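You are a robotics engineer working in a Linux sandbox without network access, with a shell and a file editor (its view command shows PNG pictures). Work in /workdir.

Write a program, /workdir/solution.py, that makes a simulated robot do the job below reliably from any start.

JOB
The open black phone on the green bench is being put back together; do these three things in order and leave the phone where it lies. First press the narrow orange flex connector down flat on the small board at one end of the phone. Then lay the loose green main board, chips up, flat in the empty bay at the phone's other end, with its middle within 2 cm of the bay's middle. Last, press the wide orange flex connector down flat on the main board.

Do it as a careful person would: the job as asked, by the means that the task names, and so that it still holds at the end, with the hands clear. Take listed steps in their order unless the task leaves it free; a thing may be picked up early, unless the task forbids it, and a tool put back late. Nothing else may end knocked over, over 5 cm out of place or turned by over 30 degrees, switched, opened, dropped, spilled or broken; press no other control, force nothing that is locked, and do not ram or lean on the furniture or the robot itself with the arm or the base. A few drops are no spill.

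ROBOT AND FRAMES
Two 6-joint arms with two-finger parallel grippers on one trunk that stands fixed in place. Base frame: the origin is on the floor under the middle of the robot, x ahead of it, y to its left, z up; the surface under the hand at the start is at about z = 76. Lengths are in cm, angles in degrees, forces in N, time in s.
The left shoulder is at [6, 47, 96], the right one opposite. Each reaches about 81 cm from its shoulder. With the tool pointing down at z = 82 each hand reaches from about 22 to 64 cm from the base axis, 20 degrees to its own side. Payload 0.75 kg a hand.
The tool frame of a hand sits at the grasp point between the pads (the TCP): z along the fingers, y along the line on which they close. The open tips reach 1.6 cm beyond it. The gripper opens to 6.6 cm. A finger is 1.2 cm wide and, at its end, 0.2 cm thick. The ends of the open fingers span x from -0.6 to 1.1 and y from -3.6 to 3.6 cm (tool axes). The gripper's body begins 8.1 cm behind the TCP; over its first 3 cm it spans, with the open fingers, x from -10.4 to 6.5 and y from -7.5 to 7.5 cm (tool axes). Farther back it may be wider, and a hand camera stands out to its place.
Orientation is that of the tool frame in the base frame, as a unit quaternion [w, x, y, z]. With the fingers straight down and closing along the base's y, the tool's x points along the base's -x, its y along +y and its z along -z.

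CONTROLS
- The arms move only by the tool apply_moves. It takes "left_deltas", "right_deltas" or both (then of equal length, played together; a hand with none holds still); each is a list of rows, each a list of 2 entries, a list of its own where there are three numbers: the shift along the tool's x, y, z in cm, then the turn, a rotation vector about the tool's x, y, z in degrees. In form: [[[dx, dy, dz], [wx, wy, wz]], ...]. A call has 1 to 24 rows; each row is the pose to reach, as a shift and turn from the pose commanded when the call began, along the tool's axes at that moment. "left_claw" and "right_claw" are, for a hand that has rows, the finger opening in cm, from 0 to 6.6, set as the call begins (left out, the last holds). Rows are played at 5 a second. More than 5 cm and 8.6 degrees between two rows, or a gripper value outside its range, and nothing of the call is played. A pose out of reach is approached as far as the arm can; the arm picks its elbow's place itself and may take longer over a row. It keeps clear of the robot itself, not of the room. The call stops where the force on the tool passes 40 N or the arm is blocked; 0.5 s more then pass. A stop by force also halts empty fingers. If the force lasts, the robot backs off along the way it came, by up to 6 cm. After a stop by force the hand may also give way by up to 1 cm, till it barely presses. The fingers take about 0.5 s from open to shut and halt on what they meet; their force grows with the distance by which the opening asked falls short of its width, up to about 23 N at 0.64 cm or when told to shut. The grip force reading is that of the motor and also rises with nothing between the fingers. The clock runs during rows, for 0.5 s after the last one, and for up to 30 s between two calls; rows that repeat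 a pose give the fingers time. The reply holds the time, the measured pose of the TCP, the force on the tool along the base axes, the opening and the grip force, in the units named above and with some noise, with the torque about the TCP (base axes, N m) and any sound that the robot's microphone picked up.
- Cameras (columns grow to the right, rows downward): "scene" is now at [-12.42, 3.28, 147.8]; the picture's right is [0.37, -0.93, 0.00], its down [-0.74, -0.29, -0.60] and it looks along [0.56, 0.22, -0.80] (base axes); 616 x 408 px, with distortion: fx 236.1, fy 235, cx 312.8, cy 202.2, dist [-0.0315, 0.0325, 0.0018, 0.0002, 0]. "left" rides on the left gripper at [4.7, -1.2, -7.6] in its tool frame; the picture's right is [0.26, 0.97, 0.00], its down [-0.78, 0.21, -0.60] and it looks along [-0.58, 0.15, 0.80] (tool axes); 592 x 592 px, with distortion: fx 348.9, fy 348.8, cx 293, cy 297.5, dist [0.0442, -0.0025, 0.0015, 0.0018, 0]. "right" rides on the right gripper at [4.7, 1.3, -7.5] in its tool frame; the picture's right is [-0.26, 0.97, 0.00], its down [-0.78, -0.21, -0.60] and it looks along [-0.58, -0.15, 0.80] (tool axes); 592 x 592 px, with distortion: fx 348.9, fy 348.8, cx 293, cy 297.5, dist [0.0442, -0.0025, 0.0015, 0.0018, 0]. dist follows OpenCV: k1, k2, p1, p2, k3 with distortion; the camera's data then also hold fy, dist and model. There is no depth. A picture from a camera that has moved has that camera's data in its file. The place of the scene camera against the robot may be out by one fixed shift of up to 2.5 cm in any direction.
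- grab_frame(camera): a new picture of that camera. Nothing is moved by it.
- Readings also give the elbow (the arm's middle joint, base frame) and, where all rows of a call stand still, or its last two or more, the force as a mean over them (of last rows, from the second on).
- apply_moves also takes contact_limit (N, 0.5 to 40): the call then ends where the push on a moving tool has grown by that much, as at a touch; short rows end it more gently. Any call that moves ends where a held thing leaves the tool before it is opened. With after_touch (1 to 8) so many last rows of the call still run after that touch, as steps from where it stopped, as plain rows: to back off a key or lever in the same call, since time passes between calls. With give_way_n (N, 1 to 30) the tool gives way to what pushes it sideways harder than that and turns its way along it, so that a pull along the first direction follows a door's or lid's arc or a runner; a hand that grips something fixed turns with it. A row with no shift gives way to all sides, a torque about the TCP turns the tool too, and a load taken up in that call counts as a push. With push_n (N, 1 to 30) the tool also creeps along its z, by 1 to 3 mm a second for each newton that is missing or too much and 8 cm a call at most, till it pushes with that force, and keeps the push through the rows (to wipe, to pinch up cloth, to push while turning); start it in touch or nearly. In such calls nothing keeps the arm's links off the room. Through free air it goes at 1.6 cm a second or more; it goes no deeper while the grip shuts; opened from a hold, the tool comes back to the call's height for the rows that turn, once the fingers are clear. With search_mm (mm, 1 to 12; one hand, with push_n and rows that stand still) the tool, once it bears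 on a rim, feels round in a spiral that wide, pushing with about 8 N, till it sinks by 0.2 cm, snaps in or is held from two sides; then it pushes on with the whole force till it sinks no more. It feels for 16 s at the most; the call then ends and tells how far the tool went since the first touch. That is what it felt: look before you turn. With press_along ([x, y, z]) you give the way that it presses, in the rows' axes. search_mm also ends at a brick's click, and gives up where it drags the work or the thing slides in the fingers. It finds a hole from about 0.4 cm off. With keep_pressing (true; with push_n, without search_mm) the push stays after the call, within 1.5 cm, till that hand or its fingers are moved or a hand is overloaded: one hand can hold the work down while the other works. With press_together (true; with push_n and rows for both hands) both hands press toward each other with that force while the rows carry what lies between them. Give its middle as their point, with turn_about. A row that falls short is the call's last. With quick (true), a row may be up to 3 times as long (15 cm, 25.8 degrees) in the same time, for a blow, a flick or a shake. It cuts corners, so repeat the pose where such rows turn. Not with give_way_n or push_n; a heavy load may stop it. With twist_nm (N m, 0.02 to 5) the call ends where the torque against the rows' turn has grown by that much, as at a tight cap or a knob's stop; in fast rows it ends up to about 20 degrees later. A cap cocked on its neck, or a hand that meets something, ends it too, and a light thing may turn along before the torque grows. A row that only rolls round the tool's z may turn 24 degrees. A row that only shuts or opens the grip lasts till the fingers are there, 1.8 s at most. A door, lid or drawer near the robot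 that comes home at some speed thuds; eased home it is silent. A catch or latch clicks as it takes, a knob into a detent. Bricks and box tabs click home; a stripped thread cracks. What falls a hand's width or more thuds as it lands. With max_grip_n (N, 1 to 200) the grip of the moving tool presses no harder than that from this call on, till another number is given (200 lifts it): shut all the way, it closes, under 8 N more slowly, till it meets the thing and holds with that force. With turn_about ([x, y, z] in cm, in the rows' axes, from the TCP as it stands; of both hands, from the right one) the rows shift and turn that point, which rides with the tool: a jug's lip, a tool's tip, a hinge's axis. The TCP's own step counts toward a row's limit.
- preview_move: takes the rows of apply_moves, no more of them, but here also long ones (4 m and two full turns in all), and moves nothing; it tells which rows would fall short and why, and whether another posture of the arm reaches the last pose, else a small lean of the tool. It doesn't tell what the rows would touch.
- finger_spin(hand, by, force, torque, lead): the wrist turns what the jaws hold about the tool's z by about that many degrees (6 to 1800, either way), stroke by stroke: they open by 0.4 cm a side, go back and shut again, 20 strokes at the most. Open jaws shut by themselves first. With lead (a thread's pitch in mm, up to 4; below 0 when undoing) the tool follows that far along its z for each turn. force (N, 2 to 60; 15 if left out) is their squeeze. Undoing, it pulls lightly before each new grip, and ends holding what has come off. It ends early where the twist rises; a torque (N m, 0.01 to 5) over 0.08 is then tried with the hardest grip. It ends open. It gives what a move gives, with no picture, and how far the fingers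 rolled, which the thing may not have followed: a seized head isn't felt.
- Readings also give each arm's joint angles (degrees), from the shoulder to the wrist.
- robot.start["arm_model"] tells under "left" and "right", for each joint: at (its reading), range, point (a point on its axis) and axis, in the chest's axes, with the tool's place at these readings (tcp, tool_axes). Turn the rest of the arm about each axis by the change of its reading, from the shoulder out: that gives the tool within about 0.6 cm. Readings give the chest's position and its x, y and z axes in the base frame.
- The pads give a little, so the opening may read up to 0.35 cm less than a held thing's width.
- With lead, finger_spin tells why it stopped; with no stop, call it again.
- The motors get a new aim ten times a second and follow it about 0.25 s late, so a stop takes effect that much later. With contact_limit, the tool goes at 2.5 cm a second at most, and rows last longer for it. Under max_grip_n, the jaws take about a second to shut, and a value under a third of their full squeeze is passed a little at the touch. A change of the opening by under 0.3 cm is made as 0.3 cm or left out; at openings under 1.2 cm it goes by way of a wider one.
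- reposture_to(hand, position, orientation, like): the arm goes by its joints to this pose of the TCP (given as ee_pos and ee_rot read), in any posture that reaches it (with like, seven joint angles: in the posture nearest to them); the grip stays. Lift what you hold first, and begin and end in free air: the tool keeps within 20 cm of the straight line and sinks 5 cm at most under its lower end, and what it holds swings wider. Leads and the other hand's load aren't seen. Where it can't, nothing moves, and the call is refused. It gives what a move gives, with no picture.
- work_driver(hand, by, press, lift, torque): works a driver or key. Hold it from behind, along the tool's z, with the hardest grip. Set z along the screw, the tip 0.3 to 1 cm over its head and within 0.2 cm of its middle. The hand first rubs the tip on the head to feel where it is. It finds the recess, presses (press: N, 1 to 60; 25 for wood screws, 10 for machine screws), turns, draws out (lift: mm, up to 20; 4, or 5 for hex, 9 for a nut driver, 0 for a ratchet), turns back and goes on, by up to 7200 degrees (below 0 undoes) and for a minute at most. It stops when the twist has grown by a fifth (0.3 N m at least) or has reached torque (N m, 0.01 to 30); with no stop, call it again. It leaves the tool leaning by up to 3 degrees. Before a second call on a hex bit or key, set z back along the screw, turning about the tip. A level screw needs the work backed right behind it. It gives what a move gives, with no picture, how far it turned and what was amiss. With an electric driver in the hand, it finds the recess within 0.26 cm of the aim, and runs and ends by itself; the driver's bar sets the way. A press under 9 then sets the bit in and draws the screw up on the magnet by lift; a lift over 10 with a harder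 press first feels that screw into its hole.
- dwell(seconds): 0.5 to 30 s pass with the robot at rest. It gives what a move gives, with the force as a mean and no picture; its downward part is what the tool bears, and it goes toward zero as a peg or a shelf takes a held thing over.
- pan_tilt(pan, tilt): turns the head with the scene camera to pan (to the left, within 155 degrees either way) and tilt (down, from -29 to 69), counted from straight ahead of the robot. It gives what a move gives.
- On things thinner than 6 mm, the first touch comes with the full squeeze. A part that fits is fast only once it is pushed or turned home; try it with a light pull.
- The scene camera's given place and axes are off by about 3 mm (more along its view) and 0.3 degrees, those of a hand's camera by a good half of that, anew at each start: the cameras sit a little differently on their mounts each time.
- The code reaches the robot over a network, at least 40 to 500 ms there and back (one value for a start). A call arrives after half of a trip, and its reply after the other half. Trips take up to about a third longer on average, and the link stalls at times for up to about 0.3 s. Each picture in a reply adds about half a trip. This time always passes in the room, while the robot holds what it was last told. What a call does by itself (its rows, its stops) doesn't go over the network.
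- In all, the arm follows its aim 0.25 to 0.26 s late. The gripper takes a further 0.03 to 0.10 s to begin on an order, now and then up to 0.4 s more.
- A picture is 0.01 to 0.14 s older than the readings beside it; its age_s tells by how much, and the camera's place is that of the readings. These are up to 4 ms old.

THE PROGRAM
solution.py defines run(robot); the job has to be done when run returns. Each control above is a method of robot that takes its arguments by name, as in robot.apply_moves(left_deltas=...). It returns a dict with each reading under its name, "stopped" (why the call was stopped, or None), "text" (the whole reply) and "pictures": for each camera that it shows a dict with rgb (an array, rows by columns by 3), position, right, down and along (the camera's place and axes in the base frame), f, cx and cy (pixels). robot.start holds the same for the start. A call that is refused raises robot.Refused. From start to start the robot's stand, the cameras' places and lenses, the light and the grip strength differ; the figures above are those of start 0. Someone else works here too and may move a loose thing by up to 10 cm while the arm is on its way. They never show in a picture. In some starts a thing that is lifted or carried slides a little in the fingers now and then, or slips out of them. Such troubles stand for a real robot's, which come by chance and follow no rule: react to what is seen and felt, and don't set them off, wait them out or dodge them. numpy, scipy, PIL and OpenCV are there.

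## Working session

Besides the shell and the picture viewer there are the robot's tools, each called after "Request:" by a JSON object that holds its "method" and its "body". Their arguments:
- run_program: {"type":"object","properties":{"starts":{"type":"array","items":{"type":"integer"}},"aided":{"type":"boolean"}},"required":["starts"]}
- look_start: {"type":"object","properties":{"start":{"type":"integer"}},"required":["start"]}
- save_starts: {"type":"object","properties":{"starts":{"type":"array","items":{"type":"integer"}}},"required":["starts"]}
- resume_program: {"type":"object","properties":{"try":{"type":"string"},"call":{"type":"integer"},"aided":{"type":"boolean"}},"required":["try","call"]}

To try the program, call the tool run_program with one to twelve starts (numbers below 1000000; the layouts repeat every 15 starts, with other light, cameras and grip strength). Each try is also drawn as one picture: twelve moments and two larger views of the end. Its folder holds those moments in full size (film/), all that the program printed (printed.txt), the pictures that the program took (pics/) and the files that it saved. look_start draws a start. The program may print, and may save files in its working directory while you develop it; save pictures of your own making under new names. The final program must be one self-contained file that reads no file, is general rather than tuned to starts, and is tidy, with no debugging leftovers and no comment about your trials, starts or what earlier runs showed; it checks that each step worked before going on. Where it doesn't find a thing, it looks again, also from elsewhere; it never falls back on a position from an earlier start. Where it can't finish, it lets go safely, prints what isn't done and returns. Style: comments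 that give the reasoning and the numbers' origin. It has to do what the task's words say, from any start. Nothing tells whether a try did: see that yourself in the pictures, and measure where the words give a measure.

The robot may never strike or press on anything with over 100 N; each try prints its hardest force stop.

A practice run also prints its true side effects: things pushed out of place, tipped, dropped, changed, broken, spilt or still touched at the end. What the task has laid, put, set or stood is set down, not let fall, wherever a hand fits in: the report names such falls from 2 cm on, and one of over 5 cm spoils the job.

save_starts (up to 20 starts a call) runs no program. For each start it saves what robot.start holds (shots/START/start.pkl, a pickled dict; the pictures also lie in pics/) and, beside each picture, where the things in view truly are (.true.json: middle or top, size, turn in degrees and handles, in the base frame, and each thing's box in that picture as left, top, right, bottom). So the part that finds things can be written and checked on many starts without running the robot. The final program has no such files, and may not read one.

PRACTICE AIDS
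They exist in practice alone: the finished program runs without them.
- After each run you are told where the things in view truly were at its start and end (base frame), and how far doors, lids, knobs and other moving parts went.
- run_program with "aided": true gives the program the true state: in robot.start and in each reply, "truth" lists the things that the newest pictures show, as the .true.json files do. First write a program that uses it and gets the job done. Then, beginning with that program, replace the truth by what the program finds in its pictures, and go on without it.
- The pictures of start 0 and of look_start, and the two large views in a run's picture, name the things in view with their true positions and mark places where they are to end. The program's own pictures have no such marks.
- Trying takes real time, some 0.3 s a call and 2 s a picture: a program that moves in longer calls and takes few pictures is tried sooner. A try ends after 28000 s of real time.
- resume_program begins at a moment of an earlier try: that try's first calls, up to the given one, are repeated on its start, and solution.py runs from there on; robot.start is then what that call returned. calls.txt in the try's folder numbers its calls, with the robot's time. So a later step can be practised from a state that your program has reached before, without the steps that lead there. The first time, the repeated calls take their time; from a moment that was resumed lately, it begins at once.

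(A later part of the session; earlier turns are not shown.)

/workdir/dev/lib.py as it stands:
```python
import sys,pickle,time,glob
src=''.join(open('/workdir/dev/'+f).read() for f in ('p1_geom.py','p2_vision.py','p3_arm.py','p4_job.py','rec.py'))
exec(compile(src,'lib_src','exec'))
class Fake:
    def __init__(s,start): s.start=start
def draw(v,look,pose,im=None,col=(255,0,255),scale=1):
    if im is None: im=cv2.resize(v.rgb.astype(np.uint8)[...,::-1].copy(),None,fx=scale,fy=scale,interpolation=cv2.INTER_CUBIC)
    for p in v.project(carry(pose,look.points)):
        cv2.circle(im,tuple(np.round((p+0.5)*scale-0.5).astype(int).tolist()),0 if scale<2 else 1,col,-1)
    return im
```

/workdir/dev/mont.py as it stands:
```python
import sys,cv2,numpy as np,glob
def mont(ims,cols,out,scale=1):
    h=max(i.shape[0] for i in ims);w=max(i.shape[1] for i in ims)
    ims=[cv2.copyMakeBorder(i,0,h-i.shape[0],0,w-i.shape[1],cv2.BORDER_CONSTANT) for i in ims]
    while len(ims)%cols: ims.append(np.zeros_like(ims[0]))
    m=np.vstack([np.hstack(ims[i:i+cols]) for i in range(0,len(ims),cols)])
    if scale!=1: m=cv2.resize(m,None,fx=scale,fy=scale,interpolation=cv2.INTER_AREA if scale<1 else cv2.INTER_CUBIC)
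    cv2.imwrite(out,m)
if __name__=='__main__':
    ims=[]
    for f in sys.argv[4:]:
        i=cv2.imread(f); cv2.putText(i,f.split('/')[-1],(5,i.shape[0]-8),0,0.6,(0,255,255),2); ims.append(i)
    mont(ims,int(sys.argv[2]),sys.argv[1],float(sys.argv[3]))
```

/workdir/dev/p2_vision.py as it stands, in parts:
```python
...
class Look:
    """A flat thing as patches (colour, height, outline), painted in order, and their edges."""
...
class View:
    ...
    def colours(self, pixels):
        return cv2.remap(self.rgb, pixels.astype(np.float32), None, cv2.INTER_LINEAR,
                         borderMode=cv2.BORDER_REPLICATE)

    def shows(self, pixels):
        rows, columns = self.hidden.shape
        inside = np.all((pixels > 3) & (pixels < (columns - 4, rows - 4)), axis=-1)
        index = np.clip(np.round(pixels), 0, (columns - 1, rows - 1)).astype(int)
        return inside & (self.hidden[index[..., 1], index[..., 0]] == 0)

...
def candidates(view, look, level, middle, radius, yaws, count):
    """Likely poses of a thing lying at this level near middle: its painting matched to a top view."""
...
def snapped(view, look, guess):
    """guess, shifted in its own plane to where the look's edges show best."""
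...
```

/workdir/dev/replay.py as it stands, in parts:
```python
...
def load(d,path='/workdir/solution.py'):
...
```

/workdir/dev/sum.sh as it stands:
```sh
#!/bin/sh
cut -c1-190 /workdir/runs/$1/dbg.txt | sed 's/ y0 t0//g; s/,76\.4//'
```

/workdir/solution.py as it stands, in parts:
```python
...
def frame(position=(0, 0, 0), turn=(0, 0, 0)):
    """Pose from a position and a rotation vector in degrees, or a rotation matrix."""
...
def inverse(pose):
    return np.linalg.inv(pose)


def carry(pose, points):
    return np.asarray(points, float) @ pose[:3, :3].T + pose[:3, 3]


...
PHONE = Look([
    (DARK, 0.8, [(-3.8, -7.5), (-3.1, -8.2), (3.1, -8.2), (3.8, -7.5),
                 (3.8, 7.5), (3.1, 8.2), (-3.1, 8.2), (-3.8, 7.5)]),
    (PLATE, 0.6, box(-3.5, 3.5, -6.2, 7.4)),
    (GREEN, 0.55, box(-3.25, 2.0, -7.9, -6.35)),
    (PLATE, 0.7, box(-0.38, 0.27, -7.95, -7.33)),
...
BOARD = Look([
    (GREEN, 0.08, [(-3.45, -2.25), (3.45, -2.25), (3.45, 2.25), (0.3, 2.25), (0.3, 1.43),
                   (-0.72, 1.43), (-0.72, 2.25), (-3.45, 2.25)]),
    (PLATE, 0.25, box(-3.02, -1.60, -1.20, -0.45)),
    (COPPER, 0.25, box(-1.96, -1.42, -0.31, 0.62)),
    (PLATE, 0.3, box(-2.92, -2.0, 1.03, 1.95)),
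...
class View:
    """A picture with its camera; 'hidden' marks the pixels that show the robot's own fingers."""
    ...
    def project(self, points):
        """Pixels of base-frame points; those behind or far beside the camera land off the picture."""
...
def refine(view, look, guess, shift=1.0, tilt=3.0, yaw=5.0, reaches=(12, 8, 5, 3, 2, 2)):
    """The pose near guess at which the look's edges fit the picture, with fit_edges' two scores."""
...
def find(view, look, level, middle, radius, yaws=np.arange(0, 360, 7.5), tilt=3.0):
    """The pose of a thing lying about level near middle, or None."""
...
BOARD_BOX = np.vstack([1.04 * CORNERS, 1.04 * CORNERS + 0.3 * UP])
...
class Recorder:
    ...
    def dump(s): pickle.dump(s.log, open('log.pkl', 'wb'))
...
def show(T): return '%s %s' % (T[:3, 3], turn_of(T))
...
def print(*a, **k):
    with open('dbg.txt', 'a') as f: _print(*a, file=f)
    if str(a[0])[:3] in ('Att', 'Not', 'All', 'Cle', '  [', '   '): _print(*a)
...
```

Request:
{"method": "run_program", "body": {"starts": [5,7,8,9,10,11], "aided": true}}

```text
start 5: the program ran to its end; ended at 159 s after 85 calls; force stops 0; side effects: none; picture: runs/020_start5/film.png
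truly, at the start (base frame, cm): narrow flex connector middle [39.0, -8.5, 76.8], turned to 22.0 degrees (shut 0.0, open 100.0); main board middle [37.0, 14.0, 77.4], turned -90.0 degrees; main board bay top [38.0, 3.6, 76.3], turned -89.0 degrees; wide flex connector middle [38.1, 1.7, 76.9], turned to 24.0 degrees (shut 0.0, open 100.0); charging board middle [37.4, -9.1, 76.5], turned -90.0 degrees; open black phone middle [38.0, -2.0, 76.4], turned -90.0 degrees; alcohol dabber pot middle [48.5, 22.5, 78.6], turned -90.0 degrees; ceramic soldering tile middle [37.0, 14.0, 76.6], turned -90.0 degrees; opening pick middle [48.9, 30.1, 76.1], turned 10.0 degrees; warmer dial middle [55.5, -9.5, 79.8], turned to 0.0 degrees (shut 0.0, open 270.0); opening pick middle [49.8, 33.7, 76.1], turned -40.0 degrees; warmer switch middle [56.1, -14.8, 79.8], turned to -11.0 degrees (shut -11.0, open 11.0); opening pick middle [49.4, 37.0, 76.1], turned -90.0 degrees; flux jar lid middle [50.0, -27.0, 78.8], turned -90.0 degrees; board brush middle [57.4, 30.3, 76.4], turned -10.0 degrees; test button middle [59.2, 12.1, 78.0], slid to -0.0 (shut 0.0, open 0.2)
truly, at the end (base frame, cm): narrow flex connector middle [38.9, -8.4, 76.6], turned to 1.6 degrees (shut 0.0, open 100.0); main board middle [38.0, 3.8, 76.7], turned -90.0 degrees; main board bay top [38.1, 3.8, 76.3], turned -89.0 degrees; wide flex connector middle [38.1, 1.9, 76.7], turned to 4.5 degrees (shut 0.0, open 100.0); flux swab middle [39.1, -31.0, 76.3], turned -4.0 degrees; ceramic soldering tile middle [37.0, 14.0, 76.6], turned -90.0 degrees; flux jar lid middle [50.0, -27.0, 78.8], turned -90.0 degrees; alcohol dabber pot middle [48.5, 22.5, 78.6], turned -90.0 degrees; flux jar middle [50.0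, -27.0, 77.5], turned -90.0 degrees; opening pick middle [48.9, 30.1, 76.1], turned 10.0 degrees; charging board middle [37.3, -9.0, 76.5], turned -91.0 degrees; opening pick middle [49.4, 37.0, 76.1], turned -90.0 degrees; screw tray middle [43.4, 44.5, 76.9], turned -90.0 degrees; warmer switch middle [56.1, -14.8, 79.8], turned to -11.0 degrees (shut -11.0, open 11.0); open black phone middle [38.0, -1.8, 76.4], turned -91.0 degrees; board brush middle [57.4, 30.3, 76.4], turned -10.0 degrees
truly, parts that move: narrow flex connector turns from 0 (shut) to 100 (open) degrees: 22 at the start, 0.5 to 22 on the way, 1.6 at the end; wide flex connector turns from 0 (shut) to 100 (open) degrees: 24 at the start, 4.5 to 58.8 on the way, 4.5 at the end; warmer dial turns from 0 (shut) to 270 (open) degrees: 0 at the start, 0 to 0 on the way, 0 at the end; warmer switch turns from -11 (shut) to 11 (open) degrees: -11 at the start, -11 to -11 on the way, -11 at the end; test button slides from 0 (shut) to 2 (open) mm: -0 at the start, -0 to -0 on the way, -0 at the end; bench drawer slides from 0 (shut) to 320 (open) mm: 0 at the start, 0 to 0 on the way, 0 at the end; power key slides from 0 (shut) to 1 (open) mm: -0 at the start, -0 to -0 on the way, -0 at the end
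All three steps are done.

start 7: the program ran to its end; ended at 270 s after 209 calls; force stops 0; side effects: none; picture: runs/020_start7/film.png
truly, at the start (base frame, cm): narrow flex connector middle [44.0, -8.5, 76.8], turned to 22.0 degrees (shut 0.0, open 100.0); main board middle [42.0, 14.0, 77.4], turned -90.0 degrees; main board bay top [43.0, 3.6, 76.3], turned -89.0 degrees; wide flex connector middle [43.1, 1.7, 76.9], turned to 24.0 degrees (shut 0.0, open 100.0); ceramic soldering tile middle [42.0, 14.0, 76.6], turned -90.0 degrees; charging board middle [42.4, -9.1, 76.5], turned -90.0 degrees; open black phone middle [43.0, -2.0, 76.4], turned -90.0 degrees; alcohol dabber pot middle [53.5, 22.5, 78.6], turned -90.0 degrees; warmer dial middle [60.5, -9.5, 79.8], turned to 0.0 degrees (shut 0.0, open 270.0); flux swab middle [44.1, -31.0, 76.3], turned -4.0 degrees; opening pick middle [53.9, 30.1, 76.1], turned 10.0 degrees; warmer switch middle [61.1, -14.8, 79.8], turned to -11.0 degrees (shut -11.0, open 11.0); flux jar lid middle [55.0, -27.0, 78.8], turned -90.0 degrees; flux jar middle [55.0, -27.0, 77.5], turned -90.0 degrees; test button middle [64.2, 12.1, 78.0], slid to -0.0 (shut 0.0, open 0.2); screen warmer middle [68.0, -7.0, 80.5], turned -90.0 degrees
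truly, at the end (base frame, cm): main board middle [43.0, 3.7, 76.7], turned -90.0 degrees; main board bay top [43.1, 3.7, 76.3], turned -89.0 degrees; wide flex connector middle [43.2, 1.3, 77.3], turned to 81.1 degrees (shut 0.0, open 100.0); flux swab middle [44.1, -31.0, 76.3], turned -4.0 degrees; ceramic soldering tile middle [42.3, 13.4, 76.6], turned -88.0 degrees; alcohol dabber pot middle [53.5, 22.5, 78.6], turned -90.0 degrees; flux jar lid middle [55.0, -27.0, 78.8], turned -90.0 degrees; charging board middle [42.4, -9.0, 76.5], turned -90.0 degrees; flux jar middle [55.0, -27.0, 77.5], turned -90.0 degrees; screw tray middle [48.4, 44.5, 76.9], turned -90.0 degrees; open black phone middle [43.1, -1.9, 76.4], turned -90.0 degrees; warmer switch middle [61.1, -14.8, 79.8], turned to -11.0 degrees (shut -11.0, open 11.0); power key middle [46.9, 0.0, 76.4], slid to -0.0 (shut 0.0, open 0.1); warmer dial middle [60.5, -9.5, 79.8], turned to 0.0 degrees (shut 0.0, open 270.0); board brush middle [62.4, 30.3, 76.4], turned -10.0 degrees; cell tester middle [68.0, 15.5, 77.2], turned -90.0 degrees
truly, parts that move: narrow flex connector turns from 0 (shut) to 100 (open) degrees: 22 at the start, 0.3 to 22 on the way, 1.5 at the end; wide flex connector turns from 0 (shut) to 100 (open) degrees: 24 at the start, 24 to 81.1 on the way, 81.1 at the end; warmer dial turns from 0 (shut) to 270 (open) degrees: 0 at the start, 0 to 0 on the way, 0 at the end; warmer switch turns from -11 (shut) to 11 (open) degrees: -11 at the start, -11 to -11 on the way, -11 at the end; test button slides from 0 (shut) to 2 (open) mm: -0 at the start, -0 to -0 on the way, -0 at the end; bench drawer slides from 0 (shut) to 320 (open) mm: 0 at the start, 0 to 0 on the way, 0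 at the end; power key slides from 0 (shut) to 1 (open) mm: -0 at the start, -0 to -0 on the way, -0 at the end
Attempt 1 to lay the main board in its bay failed: the main board isn't where it was.
Attempt 2 to lay the main board in its bay failed: the main board isn't where it was.
Attempt 3 to lay the main board in its bay failed: the main board isn't where it was.
Attempt 4 to lay the main board in its bay failed: the main board isn't where it was.
Attempt 5 to lay the main board in its bay failed: the main board isn't where it was.
Attempt 6 to lay the main board in its bay failed: the main board isn't where it was.
Not done: lay the main board in its bay; press the wide flex connector down.

start 8: the program ran to its end; ended at 141 s after 103 calls; force stops 0; side effects: none; picture: runs/020_start8/film.png
truly, at the start (base frame, cm): narrow flex connector middle [39.0, -8.5, 76.8], turned to 22.0 degrees (shut 0.0, open 100.0); main board middle [37.0, 14.0, 77.4], turned -90.0 degrees; main board bay top [38.0, 3.6, 76.3], turned -89.0 degrees; wide flex connector middle [38.1, 1.7, 76.9], turned to 24.0 degrees (shut 0.0, open 100.0); charging board middle [37.4, -9.1, 76.5], turned -90.0 degrees; warmer switch middle [56.1, -14.8, 79.8], turned to -11.0 degrees (shut -11.0, open 11.0); warmer dial middle [55.5, -9.5, 79.8], turned to 0.0 degrees (shut 0.0, open 270.0); flux jar lid middle [50.0, -27.0, 78.8], turned -90.0 degrees; open black phone middle [38.0, -2.0, 76.4], turned -90.0 degrees; power key middle [41.9, -0.1, 76.4], slid to -0.0 (shut 0.0, open 0.1); flux jar middle [50.0, -27.0, 77.5], turned -90.0 degrees; ceramic soldering tile middle [37.0, 14.0, 76.6], turned -90.0 degrees; flux swab middle [39.1, -31.0, 76.3],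 turned -4.0 degrees; alcohol dabber pot middle [48.5, 22.5, 78.6], turned -90.0 degrees; screen warmer middle [63.0, -7.0, 80.5], turned -90.0 degrees; bench drawer middle [46.3, -4.2, 65.9], slid to 0.0 (shut 0.0, open 32.0)
truly, at the end (base frame, cm): narrow flex connector middle [39.0, -8.5, 76.6], turned to 1.6 degrees (shut 0.0, open 100.0); main board middle [38.2, 3.7, 76.7], turned -90.0 degrees; main board bay top [38.2, 3.7, 76.3], turned -89.0 degrees; wide flex connector middle [38.3, 1.9, 76.7], turned to 3.3 degrees (shut 0.0, open 100.0); flux swab middle [39.1, -31.0, 76.3], turned -4.0 degrees; ceramic soldering tile middle [37.0, 14.0, 76.6], turned -90.0 degrees; flux jar lid middle [50.0, -27.0, 78.8], turned -90.0 degrees; alcohol dabber pot middle [48.5, 22.5, 78.6], turned -90.0 degrees; flux jar middle [50.0, -27.0, 77.5], turned -90.0 degrees; opening pick middle [48.9, 30.1, 76.1], turned 10.0 degrees; charging board middle [37.4, -9.0, 76.5], turned -91.0 degrees; opening pick middle [49.8, 33.7, 76.1], turned -40.0 degrees; opening pick middle [49.4, 37.0, 76.1], turned -90.0 degrees; screw tray middle [43.3, 44.6, 76.9], turned -90.0 degrees; warmer switch middle [56.1, -14.8, 79.8], turned to -11.0 degrees (shut -11.0, open 11.0); open black phone middle [38.1, -1.9, 76.4], turned -91.0 degrees
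truly, parts that move: narrow flex connector turns from 0 (shut) to 100 (open) degrees: 22 at the start, 0.8 to 22 on the way, 1.6 at the end; wide flex connector turns from 0 (shut) to 100 (open) degrees: 24 at the start, 2 to 67 on the way, 3.3 at the end; warmer switch turns from -11 (shut) to 11 (open) degrees: -11 at the start, -11 to -11 on the way, -11 at the end; warmer dial turns from 0 (shut) to 270 (open) degrees: 0 at the start, 0 to 0 on the way, 0 at the end; power key slides from 0 (shut) to 1 (open) mm: -0 at the start, -0 to -0 on the way, -0 at the end; bench drawer slides from 0 (shut) to 320 (open) mm: 0 at the start, 0 to 0 on the way, 0 at the end; test button slides from 0 (shut) to 2 (open) mm: -0 at the start, -0 to -0 on the way, -0 at the end
All three steps are done.

start 9: the program ran to its end; ended at 171 s after 111 calls; force stops 0; side effects: none; picture: runs/020_start9/film.png
truly, at the start (base frame, cm): main board middle [32.0, 14.0, 77.4], turned -90.0 degrees; main board bay top [33.0, 3.6, 76.3], turned -89.0 degrees; wide flex connector middle [33.1, 1.7, 76.9], turned to 24.0 degrees (shut 0.0, open 100.0); warmer dial middle [50.5, -9.5, 79.8], turned to 0.0 degrees (shut 0.0, open 270.0); warmer switch middle [51.1, -14.8, 79.8], turned to -11.0 degrees (shut -11.0, open 11.0); alcohol dabber pot middle [43.5, 22.5, 78.6], turned -90.0 degrees; charging board middle [32.4, -9.1, 76.5], turned -90.0 degrees; ceramic soldering tile middle [32.0, 14.0, 76.6], turned -90.0 degrees; power key middle [36.9, -0.1, 76.4], slid to -0.0 (shut 0.0, open 0.1); open black phone middle [33.0, -2.0, 76.4], turned -90.0 degrees; flux jar lid middle [45.0, -27.0, 78.8], turned -90.0 degrees; screen warmer middle [58.0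, -7.0, 80.5], turned -90.0 degrees; flux jar middle [45.0, -27.0, 77.5], turned -90.0 degrees; opening pick middle [43.9, 30.1, 76.1], turned 10.0 degrees; test button middle [54.2, 12.1, 78.0], slid to -0.0 (shut 0.0, open 0.2); opening pick middle [44.8, 33.7, 76.1], turned -40.0 degrees
truly, at the end (base frame, cm): narrow flex connector middle [34.0, -8.5, 76.6], turned to 1.6 degrees (shut 0.0, open 100.0); main board middle [33.1, 3.7, 76.7], turned -90.0 degrees; main board bay top [33.1, 3.7, 76.3], turned -89.0 degrees; wide flex connector middle [33.2, 1.8, 76.7], turned to 3.5 degrees (shut 0.0, open 100.0); flux swab middle [34.1, -31.0, 76.3], turned -4.0 degrees; alcohol dabber pot middle [43.5, 22.5, 78.6], turned -90.0 degrees; flux jar lid middle [45.0, -27.0, 78.8], turned -90.0 degrees; flux jar middle [45.0, -27.0, 77.5], turned -90.0 degrees; opening pick middle [43.9, 30.1, 76.1], turned 10.0 degrees; ceramic soldering tile middle [32.4, 13.3, 76.6], turned -89.0 degrees; opening pick middle [44.8, 33.7, 76.1], turned -40.0 degrees; opening pick middle [44.4, 37.0, 76.1], turned -90.0 degrees; charging board middle [32.4, -9.0, 76.5], turned -91.0 degrees; screw tray middle [38.4, 44.5, 76.9], turned -90.0 degrees; warmer switch middle [51.1, -14.8, 79.8], turned to -11.0 degrees (shut -11.0, open 11.0); board brush middle [52.4, 30.3, 76.4], turned -10.0 degrees
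truly, parts that move: wide flex connector turns from 0 (shut) to 100 (open) degrees: 24 at the start, 1.8 to 60.4 on the way, 3.5 at the end; warmer dial turns from 0 (shut) to 270 (open) degrees: 0 at the start, 0 to 0 on the way, 0 at the end; warmer switch turns from -11 (shut) to 11 (open) degrees: -11 at the start, -11 to -11 on the way, -11 at the end; power key slides from 0 (shut) to 1 (open) mm: -0 at the start, -0 to -0 on the way, -0 at the end; test button slides from 0 (shut) to 2 (open) mm: -0 at the start, -0 to -0 on the way, -0 at the end; bench drawer slides from 0 (shut) to 320 (open) mm: 0 at the start, 0 to 0 on the way, 0 at the end; narrow flex connector turns from 0 (shut) to 100 (open) degrees: 22 at the start, 0.3 to 22 on the way, 1.6 at the end
  [40] STOPPED stopped in row 6 (left hand): the held thing left the tool; the commanded pose is now the measured one
Attempt 1 to lay the main board in its bay failed: the left arm was stopped: stopped in row 6 (left hand): the held thing left the tool; the commanded pose is now the measured one.
All three steps are done.

start 10: the program ran to its end; ended at 122 s after 88 calls; force stops 0; side effects: none; picture: runs/020_start10/film.png
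truly, at the start (base frame, cm): narrow flex connector middle [44.0, -8.5, 76.8], turned to 22.0 degrees (shut 0.0, open 100.0); main board middle [42.0, 14.0, 77.4], turned -90.0 degrees; main board bay top [43.0, 3.6, 76.3], turned -89.0 degrees; wide flex connector middle [43.1, 1.7, 76.9], turned to 24.0 degrees (shut 0.0, open 100.0); charging board middle [42.4, -9.1, 76.5], turned -90.0 degrees; ceramic soldering tile middle [42.0, 14.0, 76.6], turned -90.0 degrees; open black phone middle [43.0, -2.0, 76.4], turned -90.0 degrees; alcohol dabber pot middle [53.5, 22.5, 78.6], turned -90.0 degrees; flux swab middle [44.1, -31.0, 76.3], turned -4.0 degrees; opening pick middle [53.9, 30.1, 76.1], turned 10.0 degrees; flux jar lid middle [55.0, -27.0, 78.8], turned -90.0 degrees; warmer dial middle [60.5, -9.5, 79.8], turned to 0.0 degrees (shut 0.0, open 270.0); warmer switch middle [61.1, -14.8, 79.8], turned to -11.0 degrees (shut -11.0, open 11.0); opening pick middle [54.8, 33.7, 76.1], turned -40.0 degrees; flux jar middle [55.0, -27.0, 77.5], turned -90.0 degrees; opening pick middle [54.4, 37.0, 76.1], turned -90.0 degrees
truly, at the end (base frame, cm): main board middle [43.0, 3.8, 76.7], turned -90.0 degrees; main board bay top [43.0, 3.8, 76.3], turned -89.0 degrees; wide flex connector middle [43.1, 1.9, 76.7], turned to 3.3 degrees (shut 0.0, open 100.0); flux swab middle [44.1, -31.0, 76.3], turned -4.0 degrees; ceramic soldering tile middle [42.1, 13.7, 76.6], turned -89.0 degrees; alcohol dabber pot middle [53.5, 22.5, 78.6], turned -90.0 degrees; flux jar lid middle [55.0, -27.0, 78.8], turned -90.0 degrees; charging board middle [42.3, -8.9, 76.5], turned -90.0 degrees; flux jar middle [55.0, -27.0, 77.5], turned -90.0 degrees; opening pick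 middle [53.9, 30.1, 76.1], turned 10.0 degrees; screw tray middle [48.4, 44.5, 76.9], turned -90.0 degrees; open black phone middle [43.0, -1.8, 76.4], turned -90.0 degrees; warmer switch middle [61.1, -14.8, 79.8], turned to -11.0 degrees (shut -11.0, open 11.0); power key middle [46.8, 0.1, 76.4], slid to -0.0 (shut 0.0, open 0.1); board brush middle [62.4, 30.3, 76.4], turned -10.0 degrees; insulating tape roll middle [50.1, 53.1, 76.8], turned -90.0 degrees
truly, parts that move: narrow flex connector turns from 0 (shut) to 100 (open) degrees: 22 at the start, 0.4 to 22 on the way, 1.5 at the end; wide flex connector turns from 0 (shut) to 100 (open) degrees: 24 at the start, 1.8 to 61.4 on the way, 3.3 at the end; warmer dial turns from 0 (shut) to 270 (open) degrees: 0 at the start, 0 to 0 on the way, 0 at the end; warmer switch turns from -11 (shut) to 11 (open) degrees: -11 at the start, -11 to -11 on the way, -11 at the end; bench drawer slides from 0 (shut) to 320 (open) mm: 0 at the start, 0 to 0 on the way, 0 at the end; test button slides from 0 (shut) to 2 (open) mm: -0 at the start, -0 to -0 on the way, -0 at the end; power key slides from 0 (shut) to 1 (open) mm: -0 at the start, -0 to -0 on the way, -0 at the end
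  [13] heard: thud
All three steps are done.

start 11: the program ran to its end; ended at 173 s after 106 calls; force stops 0; side effects: none; picture: runs/020_start11/film.png
truly, at the start (base frame, cm): narrow flex connector middle [39.0, -8.5, 76.8], turned to 22.0 degrees (shut 0.0, open 100.0); main board middle [37.0, 14.0, 77.4], turned -90.0 degrees; main board bay top [38.0, 3.6, 76.3], turned -89.0 degrees; wide flex connector middle [38.1, 1.7, 76.9], turned to 24.0 degrees (shut 0.0, open 100.0); charging board middle [37.4, -9.1, 76.5], turned -90.0 degrees; ceramic soldering tile middle [37.0, 14.0, 76.6], turned -90.0 degrees; open black phone middle [38.0, -2.0, 76.4], turned -90.0 degrees; alcohol dabber pot middle [48.5, 22.5, 78.6], turned -90.0 degrees; warmer dial middle [55.5, -9.5, 79.8], turned to 0.0 degrees (shut 0.0, open 270.0); flux jar lid middle [50.0, -27.0, 78.8], turned -90.0 degrees; warmer switch middle [56.1, -14.8, 79.8], turned to -11.0 degrees (shut -11.0, open 11.0); flux swab middle [39.1, -31.0, 76.3], turned -4.0 degrees; flux jar middle [50.0, -27.0, 77.5], turned -90.0 degrees; opening pick middle [48.9, 30.1, 76.1], turned 10.0 degrees; opening pick middle [49.8, 33.7, 76.1], turned -40.0 degrees; test button middle [59.2, 12.1, 78.0], slid to -0.0 (shut 0.0, open 0.2)
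truly, at the end (base frame, cm): narrow flex connector middle [39.0, -8.3, 76.6], turned to 1.6 degrees (shut 0.0, open 100.0); main board middle [38.1, 3.8, 76.7], turned -90.0 degrees; main board bay top [38.2, 3.8, 76.3], turned -89.0 degrees; wide flex connector middle [38.2, 2.0, 76.7], turned to 3.5 degrees (shut 0.0, open 100.0); flux swab middle [39.1, -31.0, 76.3], turned -4.0 degrees; ceramic soldering tile middle [37.1, 13.6, 76.6], turned -89.0 degrees; flux jar lid middle [50.0, -27.0, 78.8], turned -90.0 degrees; alcohol dabber pot middle [48.5, 22.5, 78.6], turned -90.0 degrees; flux jar middle [50.0, -27.0, 77.5], turned -90.0 degrees; charging board middle [37.4, -8.9, 76.5], turned -91.0 degrees; screw tray middle [43.4, 44.5, 76.9], turned -90.0 degrees; warmer switch middle [56.1, -14.8, 79.8], turned to -11.0 degrees (shut -11.0, open 11.0); open black phone middle [38.1, -1.8, 76.4], turned -91.0 degrees; board brush middle [57.4, 30.3, 76.4], turned -10.0 degrees; warmer dial middle [55.5, -9.5, 79.8], turned to 0.0 degrees (shut 0.0, open 270.0); power key middle [42.0, 0.1, 76.4], slid to -0.0 (shut 0.0, open 0.1)
truly, parts that move: narrow flex connector turns from 0 (shut) to 100 (open) degrees: 22 at the start, 0.6 to 22 on the way, 1.6 at the end; wide flex connector turns from 0 (shut) to 100 (open) degrees: 24 at the start, 2.7 to 59.8 on the way, 3.5 at the end; warmer dial turns from 0 (shut) to 270 (open) degrees: 0 at the start, 0 to 0 on the way, 0 at the end; warmer switch turns from -11 (shut) to 11 (open) degrees: -11 at the start, -11 to -11 on the way, -11 at the end; test button slides from 0 (shut) to 2 (open) mm: -0 at the start, -0 to -0 on the way, -0 at the end; bench drawer slides from 0 (shut) to 320 (open) mm: 0 at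 the start, 0 to 0 on the way, 0 at the end; power key slides from 0 (shut) to 1 (open) mm: -0 at the start, -0 to -0 on the way, -0 at the end
All three steps are done.
```

```bash
cd /workdir; sh dev/sum.sh 020_start7 | sed -n '1,200p' | cut -c1-175 | awk 'NR>=10 && NR<=62'
```

```text
19 40s ANGLE narr 8.9 | b 42.0,14.0,77.4 n1 p 43.0,-2.0 w24
19 40s == let_go | b 42.0,14.0,77.4 n1 p 43.0,-2.0 w24
33 76s look tipB [-1.73 -0.14 7.82] | b 42.0,14.0,77.4 n1 p 43.0,-2.0 w24
33 76s seek main board [41.65 14.44 77.18] [-0.26 1.79 3.18] skew [0. 0. 0.] | b 42.0,14.0,77.4 n1 p 43.0,-2.0 w24
35 80s seek phone [43.64 -1.25 75.86] [-0. 0. 2.92] skew [-0.34 2.1 0.01] | b 42.0,14.0,77.4 n1 p 43.0,-2.0 w24
37 84s seek main board [42.29 14.5 77.11] [0.15 -0.24 3.22] skew [-0.34 2.1 0.01] | b 42.0,14.0,77.4 n1 p 43.0,-2.0 w24
37 84s == pick_board | b 42.0,14.0,77.4 n1 p 43.0,-2.0 w24
39 87s look tipB [-2.39 0.02 3.55] | b 42.0,14.0,77.4 n1 p 43.0,-2.0 w24
41 90s look miss [0.01 -0.12 -0.09 0.01 0.16 0.23] | b 42.0,14.0,77.4 n1 p 43.0,-2.0 w24
43 92s look tipB [-2.6 0.09 0.06] | b 42.0,13.9,77.4 n1 p 43.0,-2.0 w24
45 94s look tipB [-2.58 0.04 0.05] | b 42.2,13.8,77.4 n1 p 43.0,-2.0 w24
47 96s look held 4.38 [0.28 -0.04 -0.09] [0.17 0.97 -0.06] | b 42.4,13.8,77.5 y0 t1 n1 p 43.0,-2.0 w24
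49 99s look held 4.38 [0.28 -0.04 -0.09] [0.18 1. -0.05] | b 42.3,13.9,78.3 y0 t1 n1 p 43.0,-2.0 w24
49 99s == slide_in | b 42.3,13.9,78.3 y0 t1 n1 p 43.0,-2.0 w24
51 102s look tip [-3.1 7.54 1.71] edge [-0.32 5.27 1.46] [8.22 0.18 0.06] | b 42.8,5.5,77.9 y0 t9 n1 p 43.0,-2.0 w24
53 104s look miss [0. -0.09 0.27 -0.21 -0.3 -0.18] edge [0.01 4.9 0.97] [8.34 0.25 0.17] | b 43.1,5.1,77.4 y0 t9 n1 p 43.0,-2.0 w24
61 111s look miss [0.08 0.01 0.16 -0.15 -0.07 -0.1 ] edge [-0.08 4.8 1.09] [8.24 0.07 0.1 ] | b 43.0,5.0,77.5 y0 t9 n1 p 43.0,-2.0 w24
70 118s look miss [-0.01 -0.1 0.16 -0.17 0.09 0.01] edge [0.01 4.9 1.09] [8.23 -0.1 0. ] | b 43.1,5.1,77.5 y0 t9 n1 p 43.0,-2.0 w24
72 120s look miss [-0.01 -0.13 0.12 -0.21 -0.15 0.04] edge [0.02 4.83 0.55] [8.3 0.09 -0.04] | b 43.1,5.1,77.0 y0 t9 n1 p 43.0,-2.0 w24
80 127s look miss [-0.06 -0.01 -0.03 0.13 0.11 0.04] edge [0.06 4.7 0.73] [7.95 -0.15 -0.03] | b 43.1,5.0,77.2 y0 t8 n1 p 43.0,-2.0 w24
82 129s look miss [0.02 -0.07 -0.11 -0.29 0. -0. ] edge [-0.02 3.82 0.8 ] [8.51 -0.05 0.01] | b 43.1,4.1,77.3 y0 t9 n1 p 43.1,-2.0 w24
84 131s look miss [-0. -0.06 0.3 -0.05 0.05 0.19] edge [0. 3.55 0.62] [4.13 0.03 -0.19] | b 43.1,3.8,77.0 y0 t5 n1 p 43.1,-2.0 w33
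86 134s look miss [-0.06 0.01 0.1 0.06 0.11 0.11] edge [0.05 3.48 0.83] [3.96 0.02 -0.11] | b 43.2,3.7,77.2 y0 t4 n1 p 43.1,-2.0 w42
104 149s look miss [-0.03 0.12 -0.08 -0.31 -0.54 -0.4 ] edge [0.04 3.22 0.96] [4.34 0.65 0.38] | b 43.2,3.6,77.3 y0 t5 n2 p 43.1,-1.9 w81
109 152s look miss [0.09 -0.06 -0.09 2.89 -1.73 0.03] edge [-0.08 3.38 1.12] [1.15 1.98 -0.09] | b 43.1,3.7,77.3 y0 t5 n2 p 43.1,-1.9 w81
111 155s look miss [-0.03 -0.1 -0.18 -3.35 0.56 -0.24] edge [0.05 3.44 1.02] [7.28 -0.54 0.26] | b 43.2,3.8,77.5 y0 t8 n2 p 43.1,-1.9 w81
113 157s look miss [-0.12 0.03 0.09 -0.31 0.15 0.33] edge [0.11 3.27 0.83] [4.28 -0.05 -0.33] | b 43.3,3.6,77.2 y0 t5 n2 p 43.1,-1.9 w81
117 160s look miss [-0.11 0.14 0.05 -0.36 0.22 0.46] edge [0.09 3.16 0.87] [4.32 -0.14 -0.46] | b 43.2,3.5,77.2 y-1 t5 n2 p 43.1,-1.9 w81
139 178s look miss [0.09 -0.11 0.2 0.2 0.71 0.07] edge [-0.08 3.43 0.77] [3.74 -0.58 -0.05] | b 43.0,3.8,77.1 y0 t4 n2 p 43.0,-1.9 w81
161 197s look miss [-0.05 -0.04 -0.08 0.91 1.28 -0.07] edge [0.05 3.36 1.11] [3.05 -1.19 0.11] | b 43.2,3.8,77.4 y0 t4 n2 p 43.0,-1.9 w81
Attempt 1 to lay the main board in its bay failed: the main board isn't where it was.
163 198s == let_go | b 43.0,3.7,76.7 n2 p 43.1,-1.9 w81
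166 205s seek phone [43.65 -1.24 75.91] [0. 0. 2.41] skew [-0.31 2.12 0.01] | b 43.0,3.7,76.7 n2 p 43.1,-1.9 w81
168 208s seek main board [43.44 4.16 76.58] [-11.48 -0.38 2.67] skew [-0.31 2.12 0.01] | b 43.0,3.7,76.7 n2 p 43.1,-1.9 w81
Attempt 2 to lay the main board in its bay failed: the main board isn't where it was.
170 211s == let_go | b 43.0,3.7,76.7 n2 p 43.1,-1.9 w81
172 214s seek phone [43.65 -1.24 75.93] [0. 0. 2.29] skew [-0.19 2.21 0.01] | b 43.0,3.7,76.7 n2 p 43.1,-1.9 w81
174 217s seek main board [43.44 4.14 76.73] [-12.98 -1.13 2.49] skew [-0.19 2.21 0.01] | b 43.0,3.7,76.7 n2 p 43.1,-1.9 w81
Attempt 3 to lay the main board in its bay failed: the main board isn't where it was.
176 220s == let_go | b 43.0,3.7,76.7 n2 p 43.1,-1.9 w81
178 223s seek phone [43.64 -1.22 75.91] [-0. -0. 2.31] skew [-0.32 2.07 0.01] | b 43.0,3.7,76.7 n2 p 43.1,-1.9 w81
180 226s seek main board [43.41 4.17 76.74] [-13.26 -0.98 2.51] skew [-0.32 2.07 0.01] | b 43.0,3.7,76.7 n2 p 43.1,-1.9 w81
Attempt 4 to lay the main board in its bay failed: the main board isn't where it was.
182 229s == let_go | b 43.0,3.7,76.7 n2 p 43.1,-1.9 w81
184 232s seek phone [43.68 -1.18 75.9 ] [-0. 0. 2.42] skew [-0.38 2.14 0.01] | b 43.0,3.7,76.7 n2 p 43.1,-1.9 w81
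186 235s seek main board [43.42 4.21 76.72] [-12.88 -0.84 2.5 ] skew [-0.38 2.14 0.01] | b 43.0,3.7,76.7 n2 p 43.1,-1.9 w81
Attempt 5 to lay the main board in its bay failed: the main board isn't where it was.
188 238s == let_go | b 43.0,3.7,76.7 n2 p 43.1,-1.9 w81
190 241s seek phone [43.63 -1.26 75.92] [0. -0. 2.33] skew [-0.14 2.12 0.01] | b 43.0,3.7,76.7 n2 p 43.1,-1.9 w81
192 244s seek main board [43.41 4.14 76.73] [-13.43 -0.97 2.48] skew [-0.14 2.12 0.01] | b 43.0,3.7,76.7 n2 p 43.1,-1.9 w81
194 247s look tip [-1.98 4.4 4.37] edge [-0.1 3.3 1.16] [-10.06 -1.36 -0.08] | b 43.0,3.7,76.7 n2 p 43.1,-1.9 w81
194 247s SEATED False z [0.65 -0.13 0.82 0.03] | b 43.0,3.7,76.7 n2 p 43.1,-1.9 w81
194 247s == nudge | b 43.0,3.7,76.7 n2 p 43.1,-1.9 w81
```

```bash
cd /workdir; cat > dev/pics.py <<'E'
import sys,pickle,cv2; sys.path.append('/workdir/dev'); from mont import mont
log=pickle.load(open('/workdir/runs/%s/log.pkl'%sys.argv[1],'rb')); ims=[]
rows=int(sys.argv[4])
for n in map(int,sys.argv[5:]):
    im=list(log[n][2]['pictures'].values())[0]['rgb'][:rows,:,::-1].copy(); cv2.putText(im,str(n),(5,rows-8),0,0.7,(0,255,255),2); ims.append(im)
mont(ims,int(sys.argv[2]),'/workdir/v/m.png',float(sys.argv[3]))
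E
python3 dev/pics.py 020_start7 3 1 330 86 104 161 163 168 170
```

```text
(no output)
```

View /workdir/v/m.png

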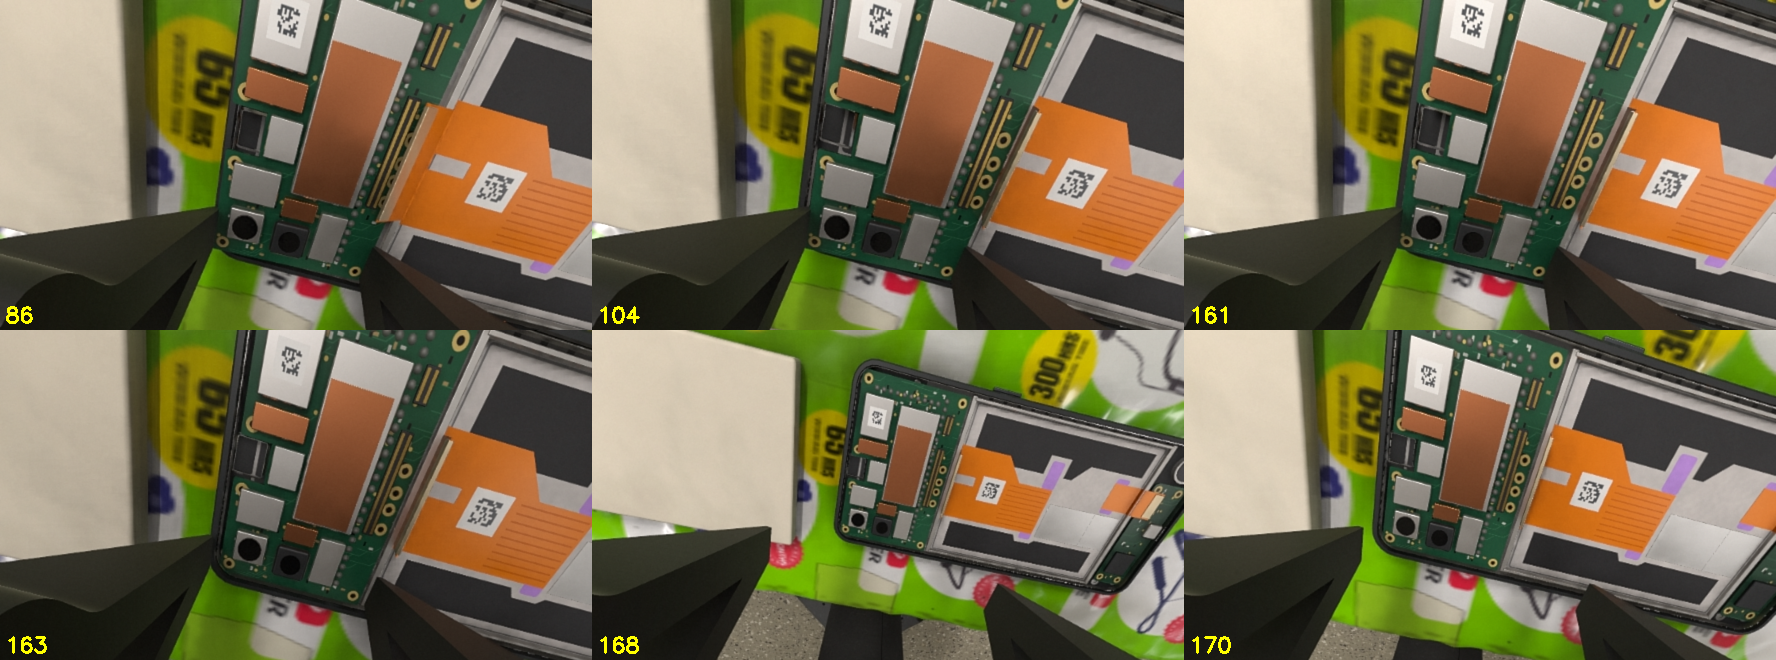

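```bash
cd /workdir; cat > dev/t16.py <<'E'
import sys; sys.path.append('/workdir/dev')
import lib as L, replay, numpy as np, io, contextlib, cv2, pickle
from mont import mont
def collect(d):
    """every picture of a run as a View in the run's own frame, with the poses it then believed and the truth"""
    g,r,log=replay.load(d,d+'/solution.py'); out=[]
    g['_say']=lambda *a:None; g['print']=lambda *a,**k:None
    H=g['Hand']; hv=H.view; J=g['Job']; jobs=[]; ji=J.__init__
    def init(s,*a): jobs.append(s); ji(s,*a)
    J.__init__=init
    def view(s,picture=None):
        v=hv(s,picture); j=jobs[0]
        out.append(dict(n=r.i,side=s.side,rgb=(picture or log[r.i][2]['pictures'][s.side])['rgb'],pose=v.pose,focal=v.focal,centre=v.centre,dist=v.dist,hidden=np.packbits(v.hidden),tip=s.tip,opening=s.opening,
            truth={t['name']:t for t in log[r.i][2].get('truth',[])},held=j.held is not None))
        return v
    H.view=view
    try: g['_run'](r)
    except (EOFError,AssertionError) as e: print('end',e)
    return out
if __name__=='__main__':
    for d in sys.argv[1:]:
        o=collect('/workdir/runs/'+d); pickle.dump(o,open('/workdir/v/views_%s.pkl'%d,'wb')); print(d,len(o))
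E
python3 dev/t16.py 020_start7 020_start5 020_start8 020_start9 020_start10 020_start11 017_start4
cat >> dev/lib.py <<'E'
def mkview(o):
    v=View.__new__(View); v.rgb=cv2.GaussianBlur(o['rgb'].astype(np.float32),(0,0),0.7); v.pose=o['pose']; v.focal=o['focal']; v.centre=o['centre']; v.dist=o['dist']
    v.hidden=np.unpackbits(o['hidden'])[:592*592].reshape(592,592).copy(); return v
def views(d): return {o['n']:o for o in pickle.load(open('/workdir/v/views_%s.pkl'%d,'rb'))}
E
cat > dev/t17.py <<'E'
import sys; sys.path.append('/workdir/dev')
from lib import *
from mont import mont
V=views('020_start7'); ims=[]
for n in (163,170):
    v=mkview(V[n]); p=find(v,PHONE,75.9,np.array([43.6,-1.2]),3); g=p@frame((-0.07,5.53,0.44))
    b,s,c=refine(v,BOARD,g,tilt=4,reaches=(6,4,3,2,2)); print(show(inverse(p)@b),s,c)
    px=v.project(carry(g,BOARD_BOX)); lo=np.maximum(px.min(0)-10,0).astype(int)*3; hi=(px.max(0)+10).astype(int)*3
    im=draw(v,BOARD,g,scale=3,col=(255,255,0)); im=draw(v,BOARD,b,im,scale=3)
    ims.append(cv2.convertScaleAbs(im[lo[1]:hi[1],lo[0]:hi[0]],alpha=1.4))
mont(ims,2,'v/m.png',1)
E
python3 dev/t17.py
```

```text
020_start7 60
020_start5 34
020_start8 33
020_start9 40
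020_start10 33
020_start11 37
017_start4 44
[-0.09  5.51  0.47] [-0.05  0.51 -0.23] 0.9166666666666666 187
[-0.11  5.54  0.45] [-1.24 -0.15 -0.07] 0.9383886255924171 198
```

View /workdir/v/m.png

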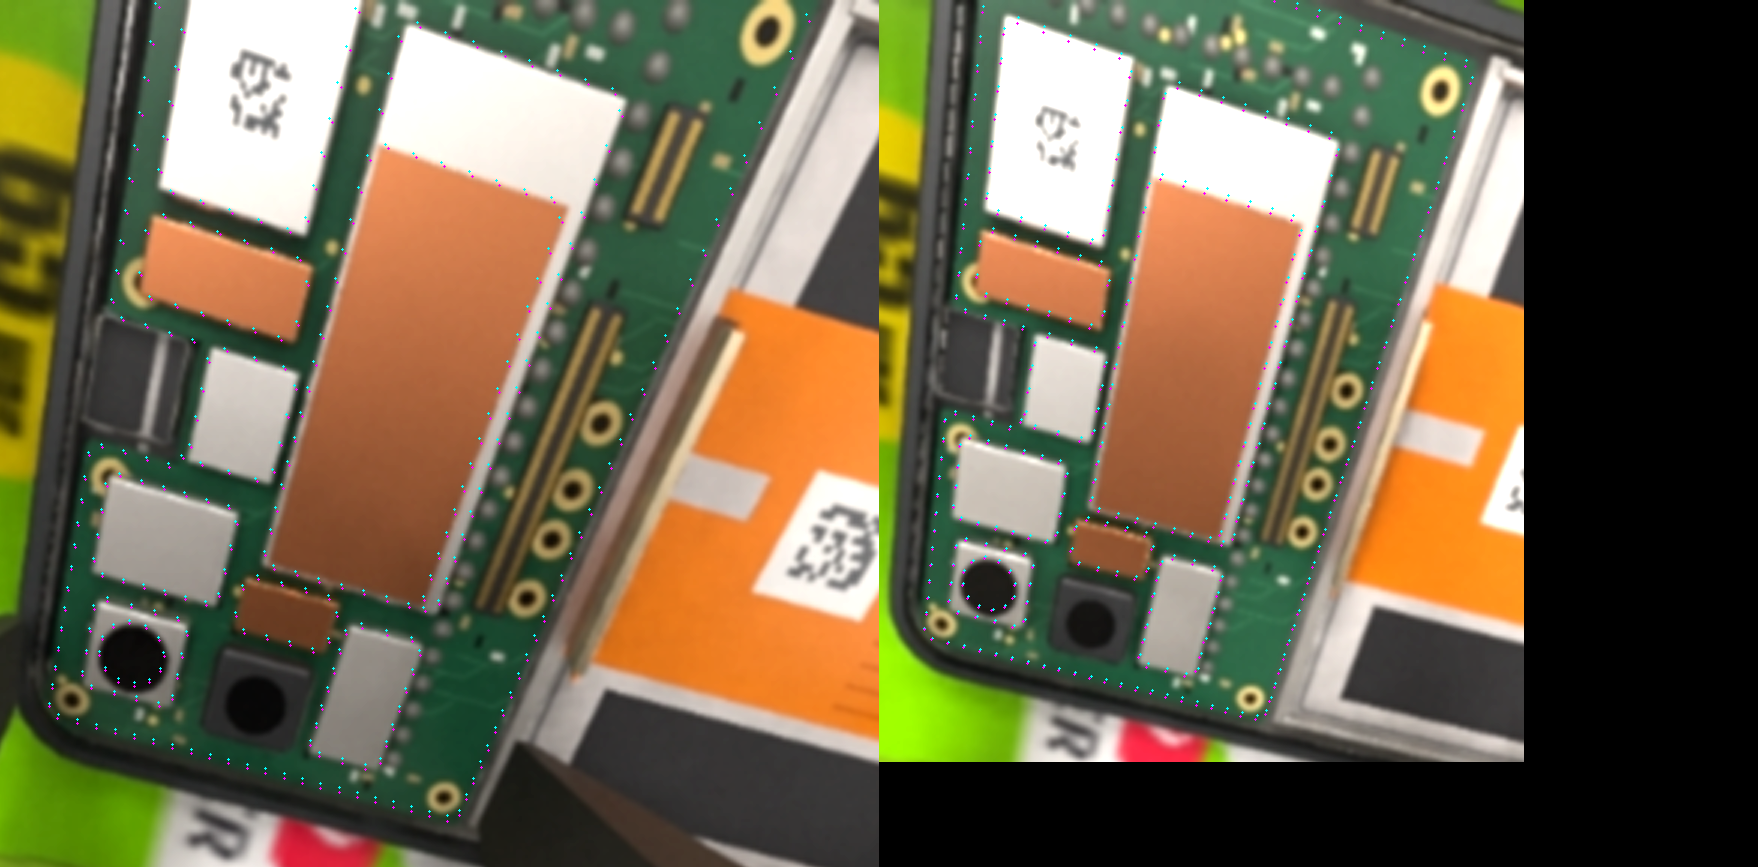

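```bash
cd /workdir; cat > dev/t18.py <<'E'
import sys; sys.path.append('/workdir/dev')
from lib import *
from mont import mont
CH=Look(BOARD.patches,0.2,rough=1)
S=110; xs=(np.arange(int(7.4*S))-3.7*S+.5)/S; ys=(np.arange(int(5*S))-2.5*S+.5)/S
X,Y=np.meshgrid(xs,ys); acc={0.08:[],0.25:[]}; data=[]
for d in ('020_start7','020_start5','020_start8','020_start9','020_start10','020_start11','017_start4'):
    for n,o in views(d).items():
        t=o['truth'].get('main board')
        if t is None or o['side']!='left' or o['tip'][2,3]>82 : continue
        v=mkview(o); best=None
        g=frame((*t['centre'][:2],t['centre'][2]-0.2),(t['tilt'],0,0))
        for c in candidates(v,BOARD,g[2,3],g[:2,3],2,np.arange(-10,11,5),2):
            c=c@frame(turn=(t['tilt'],0,0)); c=snapped(v,CH,c)
            for r in ((8,6,4,3,2,2),(4,3,2,2)):
                p,s,k=refine(v,CH,c,tilt=2,reaches=r)
                if best is None or s>best[1]: best=p,s,k
        p,s,k=best
        if s>0.85 and k>100:
            data.append((d,n,p))
            for z in acc:
                px=v.project(carry(p,np.dstack([X,Y,np.full_like(X,z)]))); im=v.colours(px); im[~v.shows(px)]=np.nan
                acc[z].append((im/np.nanmean(im)*110).astype(np.float16))
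print(len(data)); pickle.dump(data,open('v/bposes.pkl','wb'))
for z in acc:
    s=np.zeros(X.shape+(3,)); c=np.zeros(X.shape+(3,))
    for a in acc[z]: m=np.isfinite(a); s+=np.where(m,a,0); c+=m
    im=(s/np.maximum(c,1)).clip(0,255).astype(np.uint8)[...,::-1].copy(); cv2.imwrite('v/bo_%.2f.png'%z,im)
im=cv2.imread('v/bo_0.08.png'); im=cv2.resize(im,None,fx=1.6,fy=1.6)
for x in np.arange(-3.5,3.6,.5): cv2.putText(im,'%g'%x,(int((x+3.7)*S*1.6)-10,14),0,0.45,(0,0,255),1)
for y in np.arange(-2,2.1,.5): cv2.putText(im,'%g'%y,(0,int((y+2.5)*S*1.6)+4),0,0.45,(0,0,255),1)
cv2.imwrite('v/m.png',im)
im=cv2.imread('v/bo_0.08.png').astype(float); gold=((im[...,2]>110)&(im[...,2]-im[...,0]>25)&(im[...,1]>0.8*im[...,2])).astype(np.uint8)
cs,h=cv2.findContours(gold,cv2.RETR_CCOMP,cv2.CHAIN_APPROX_NONE)
for c,hh in zip(cs,h[0]):
    if hh[2]>=0 and cv2.contourArea(c)>500:
        (x,y),r=cv2.minEnclosingCircle(c); (x2,y2),r2=cv2.minEnclosingCircle(cs[hh[2]]); print(np.round([(x+.5)/S-3.7,(y+.5)/S-2.5,r/S,(x2+.5)/S-3.7,(y2+.5)/S-2.5,r2/S],3).tolist())
E
time python3 dev/t18.py
```

```text
166
[-0.961, 2.036, 0.185, -0.945, 2.064, 0.055]
[-3.159, 2.064, 0.219, -3.205, 2.032, 0.095]
[3.237, 2.018, 0.196, 3.24, 2.018, 0.071]
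[0.477, 2.436, 1.637, 2.095, 2.386, 0.009]
[-0.036, 1.791, 0.301, -0.186, 1.75, 0.009]
[3.238, -2.002, 0.193, 3.235, -2.001, 0.071]
[-3.195, -2.014, 0.187, -3.192, -2.009, 0.071]
[0.109, -2.427, 1.588, 0.617, -2.008, 0.071]
real	0m34.970s
user	0m34.942s
sys	0m1.107s
```

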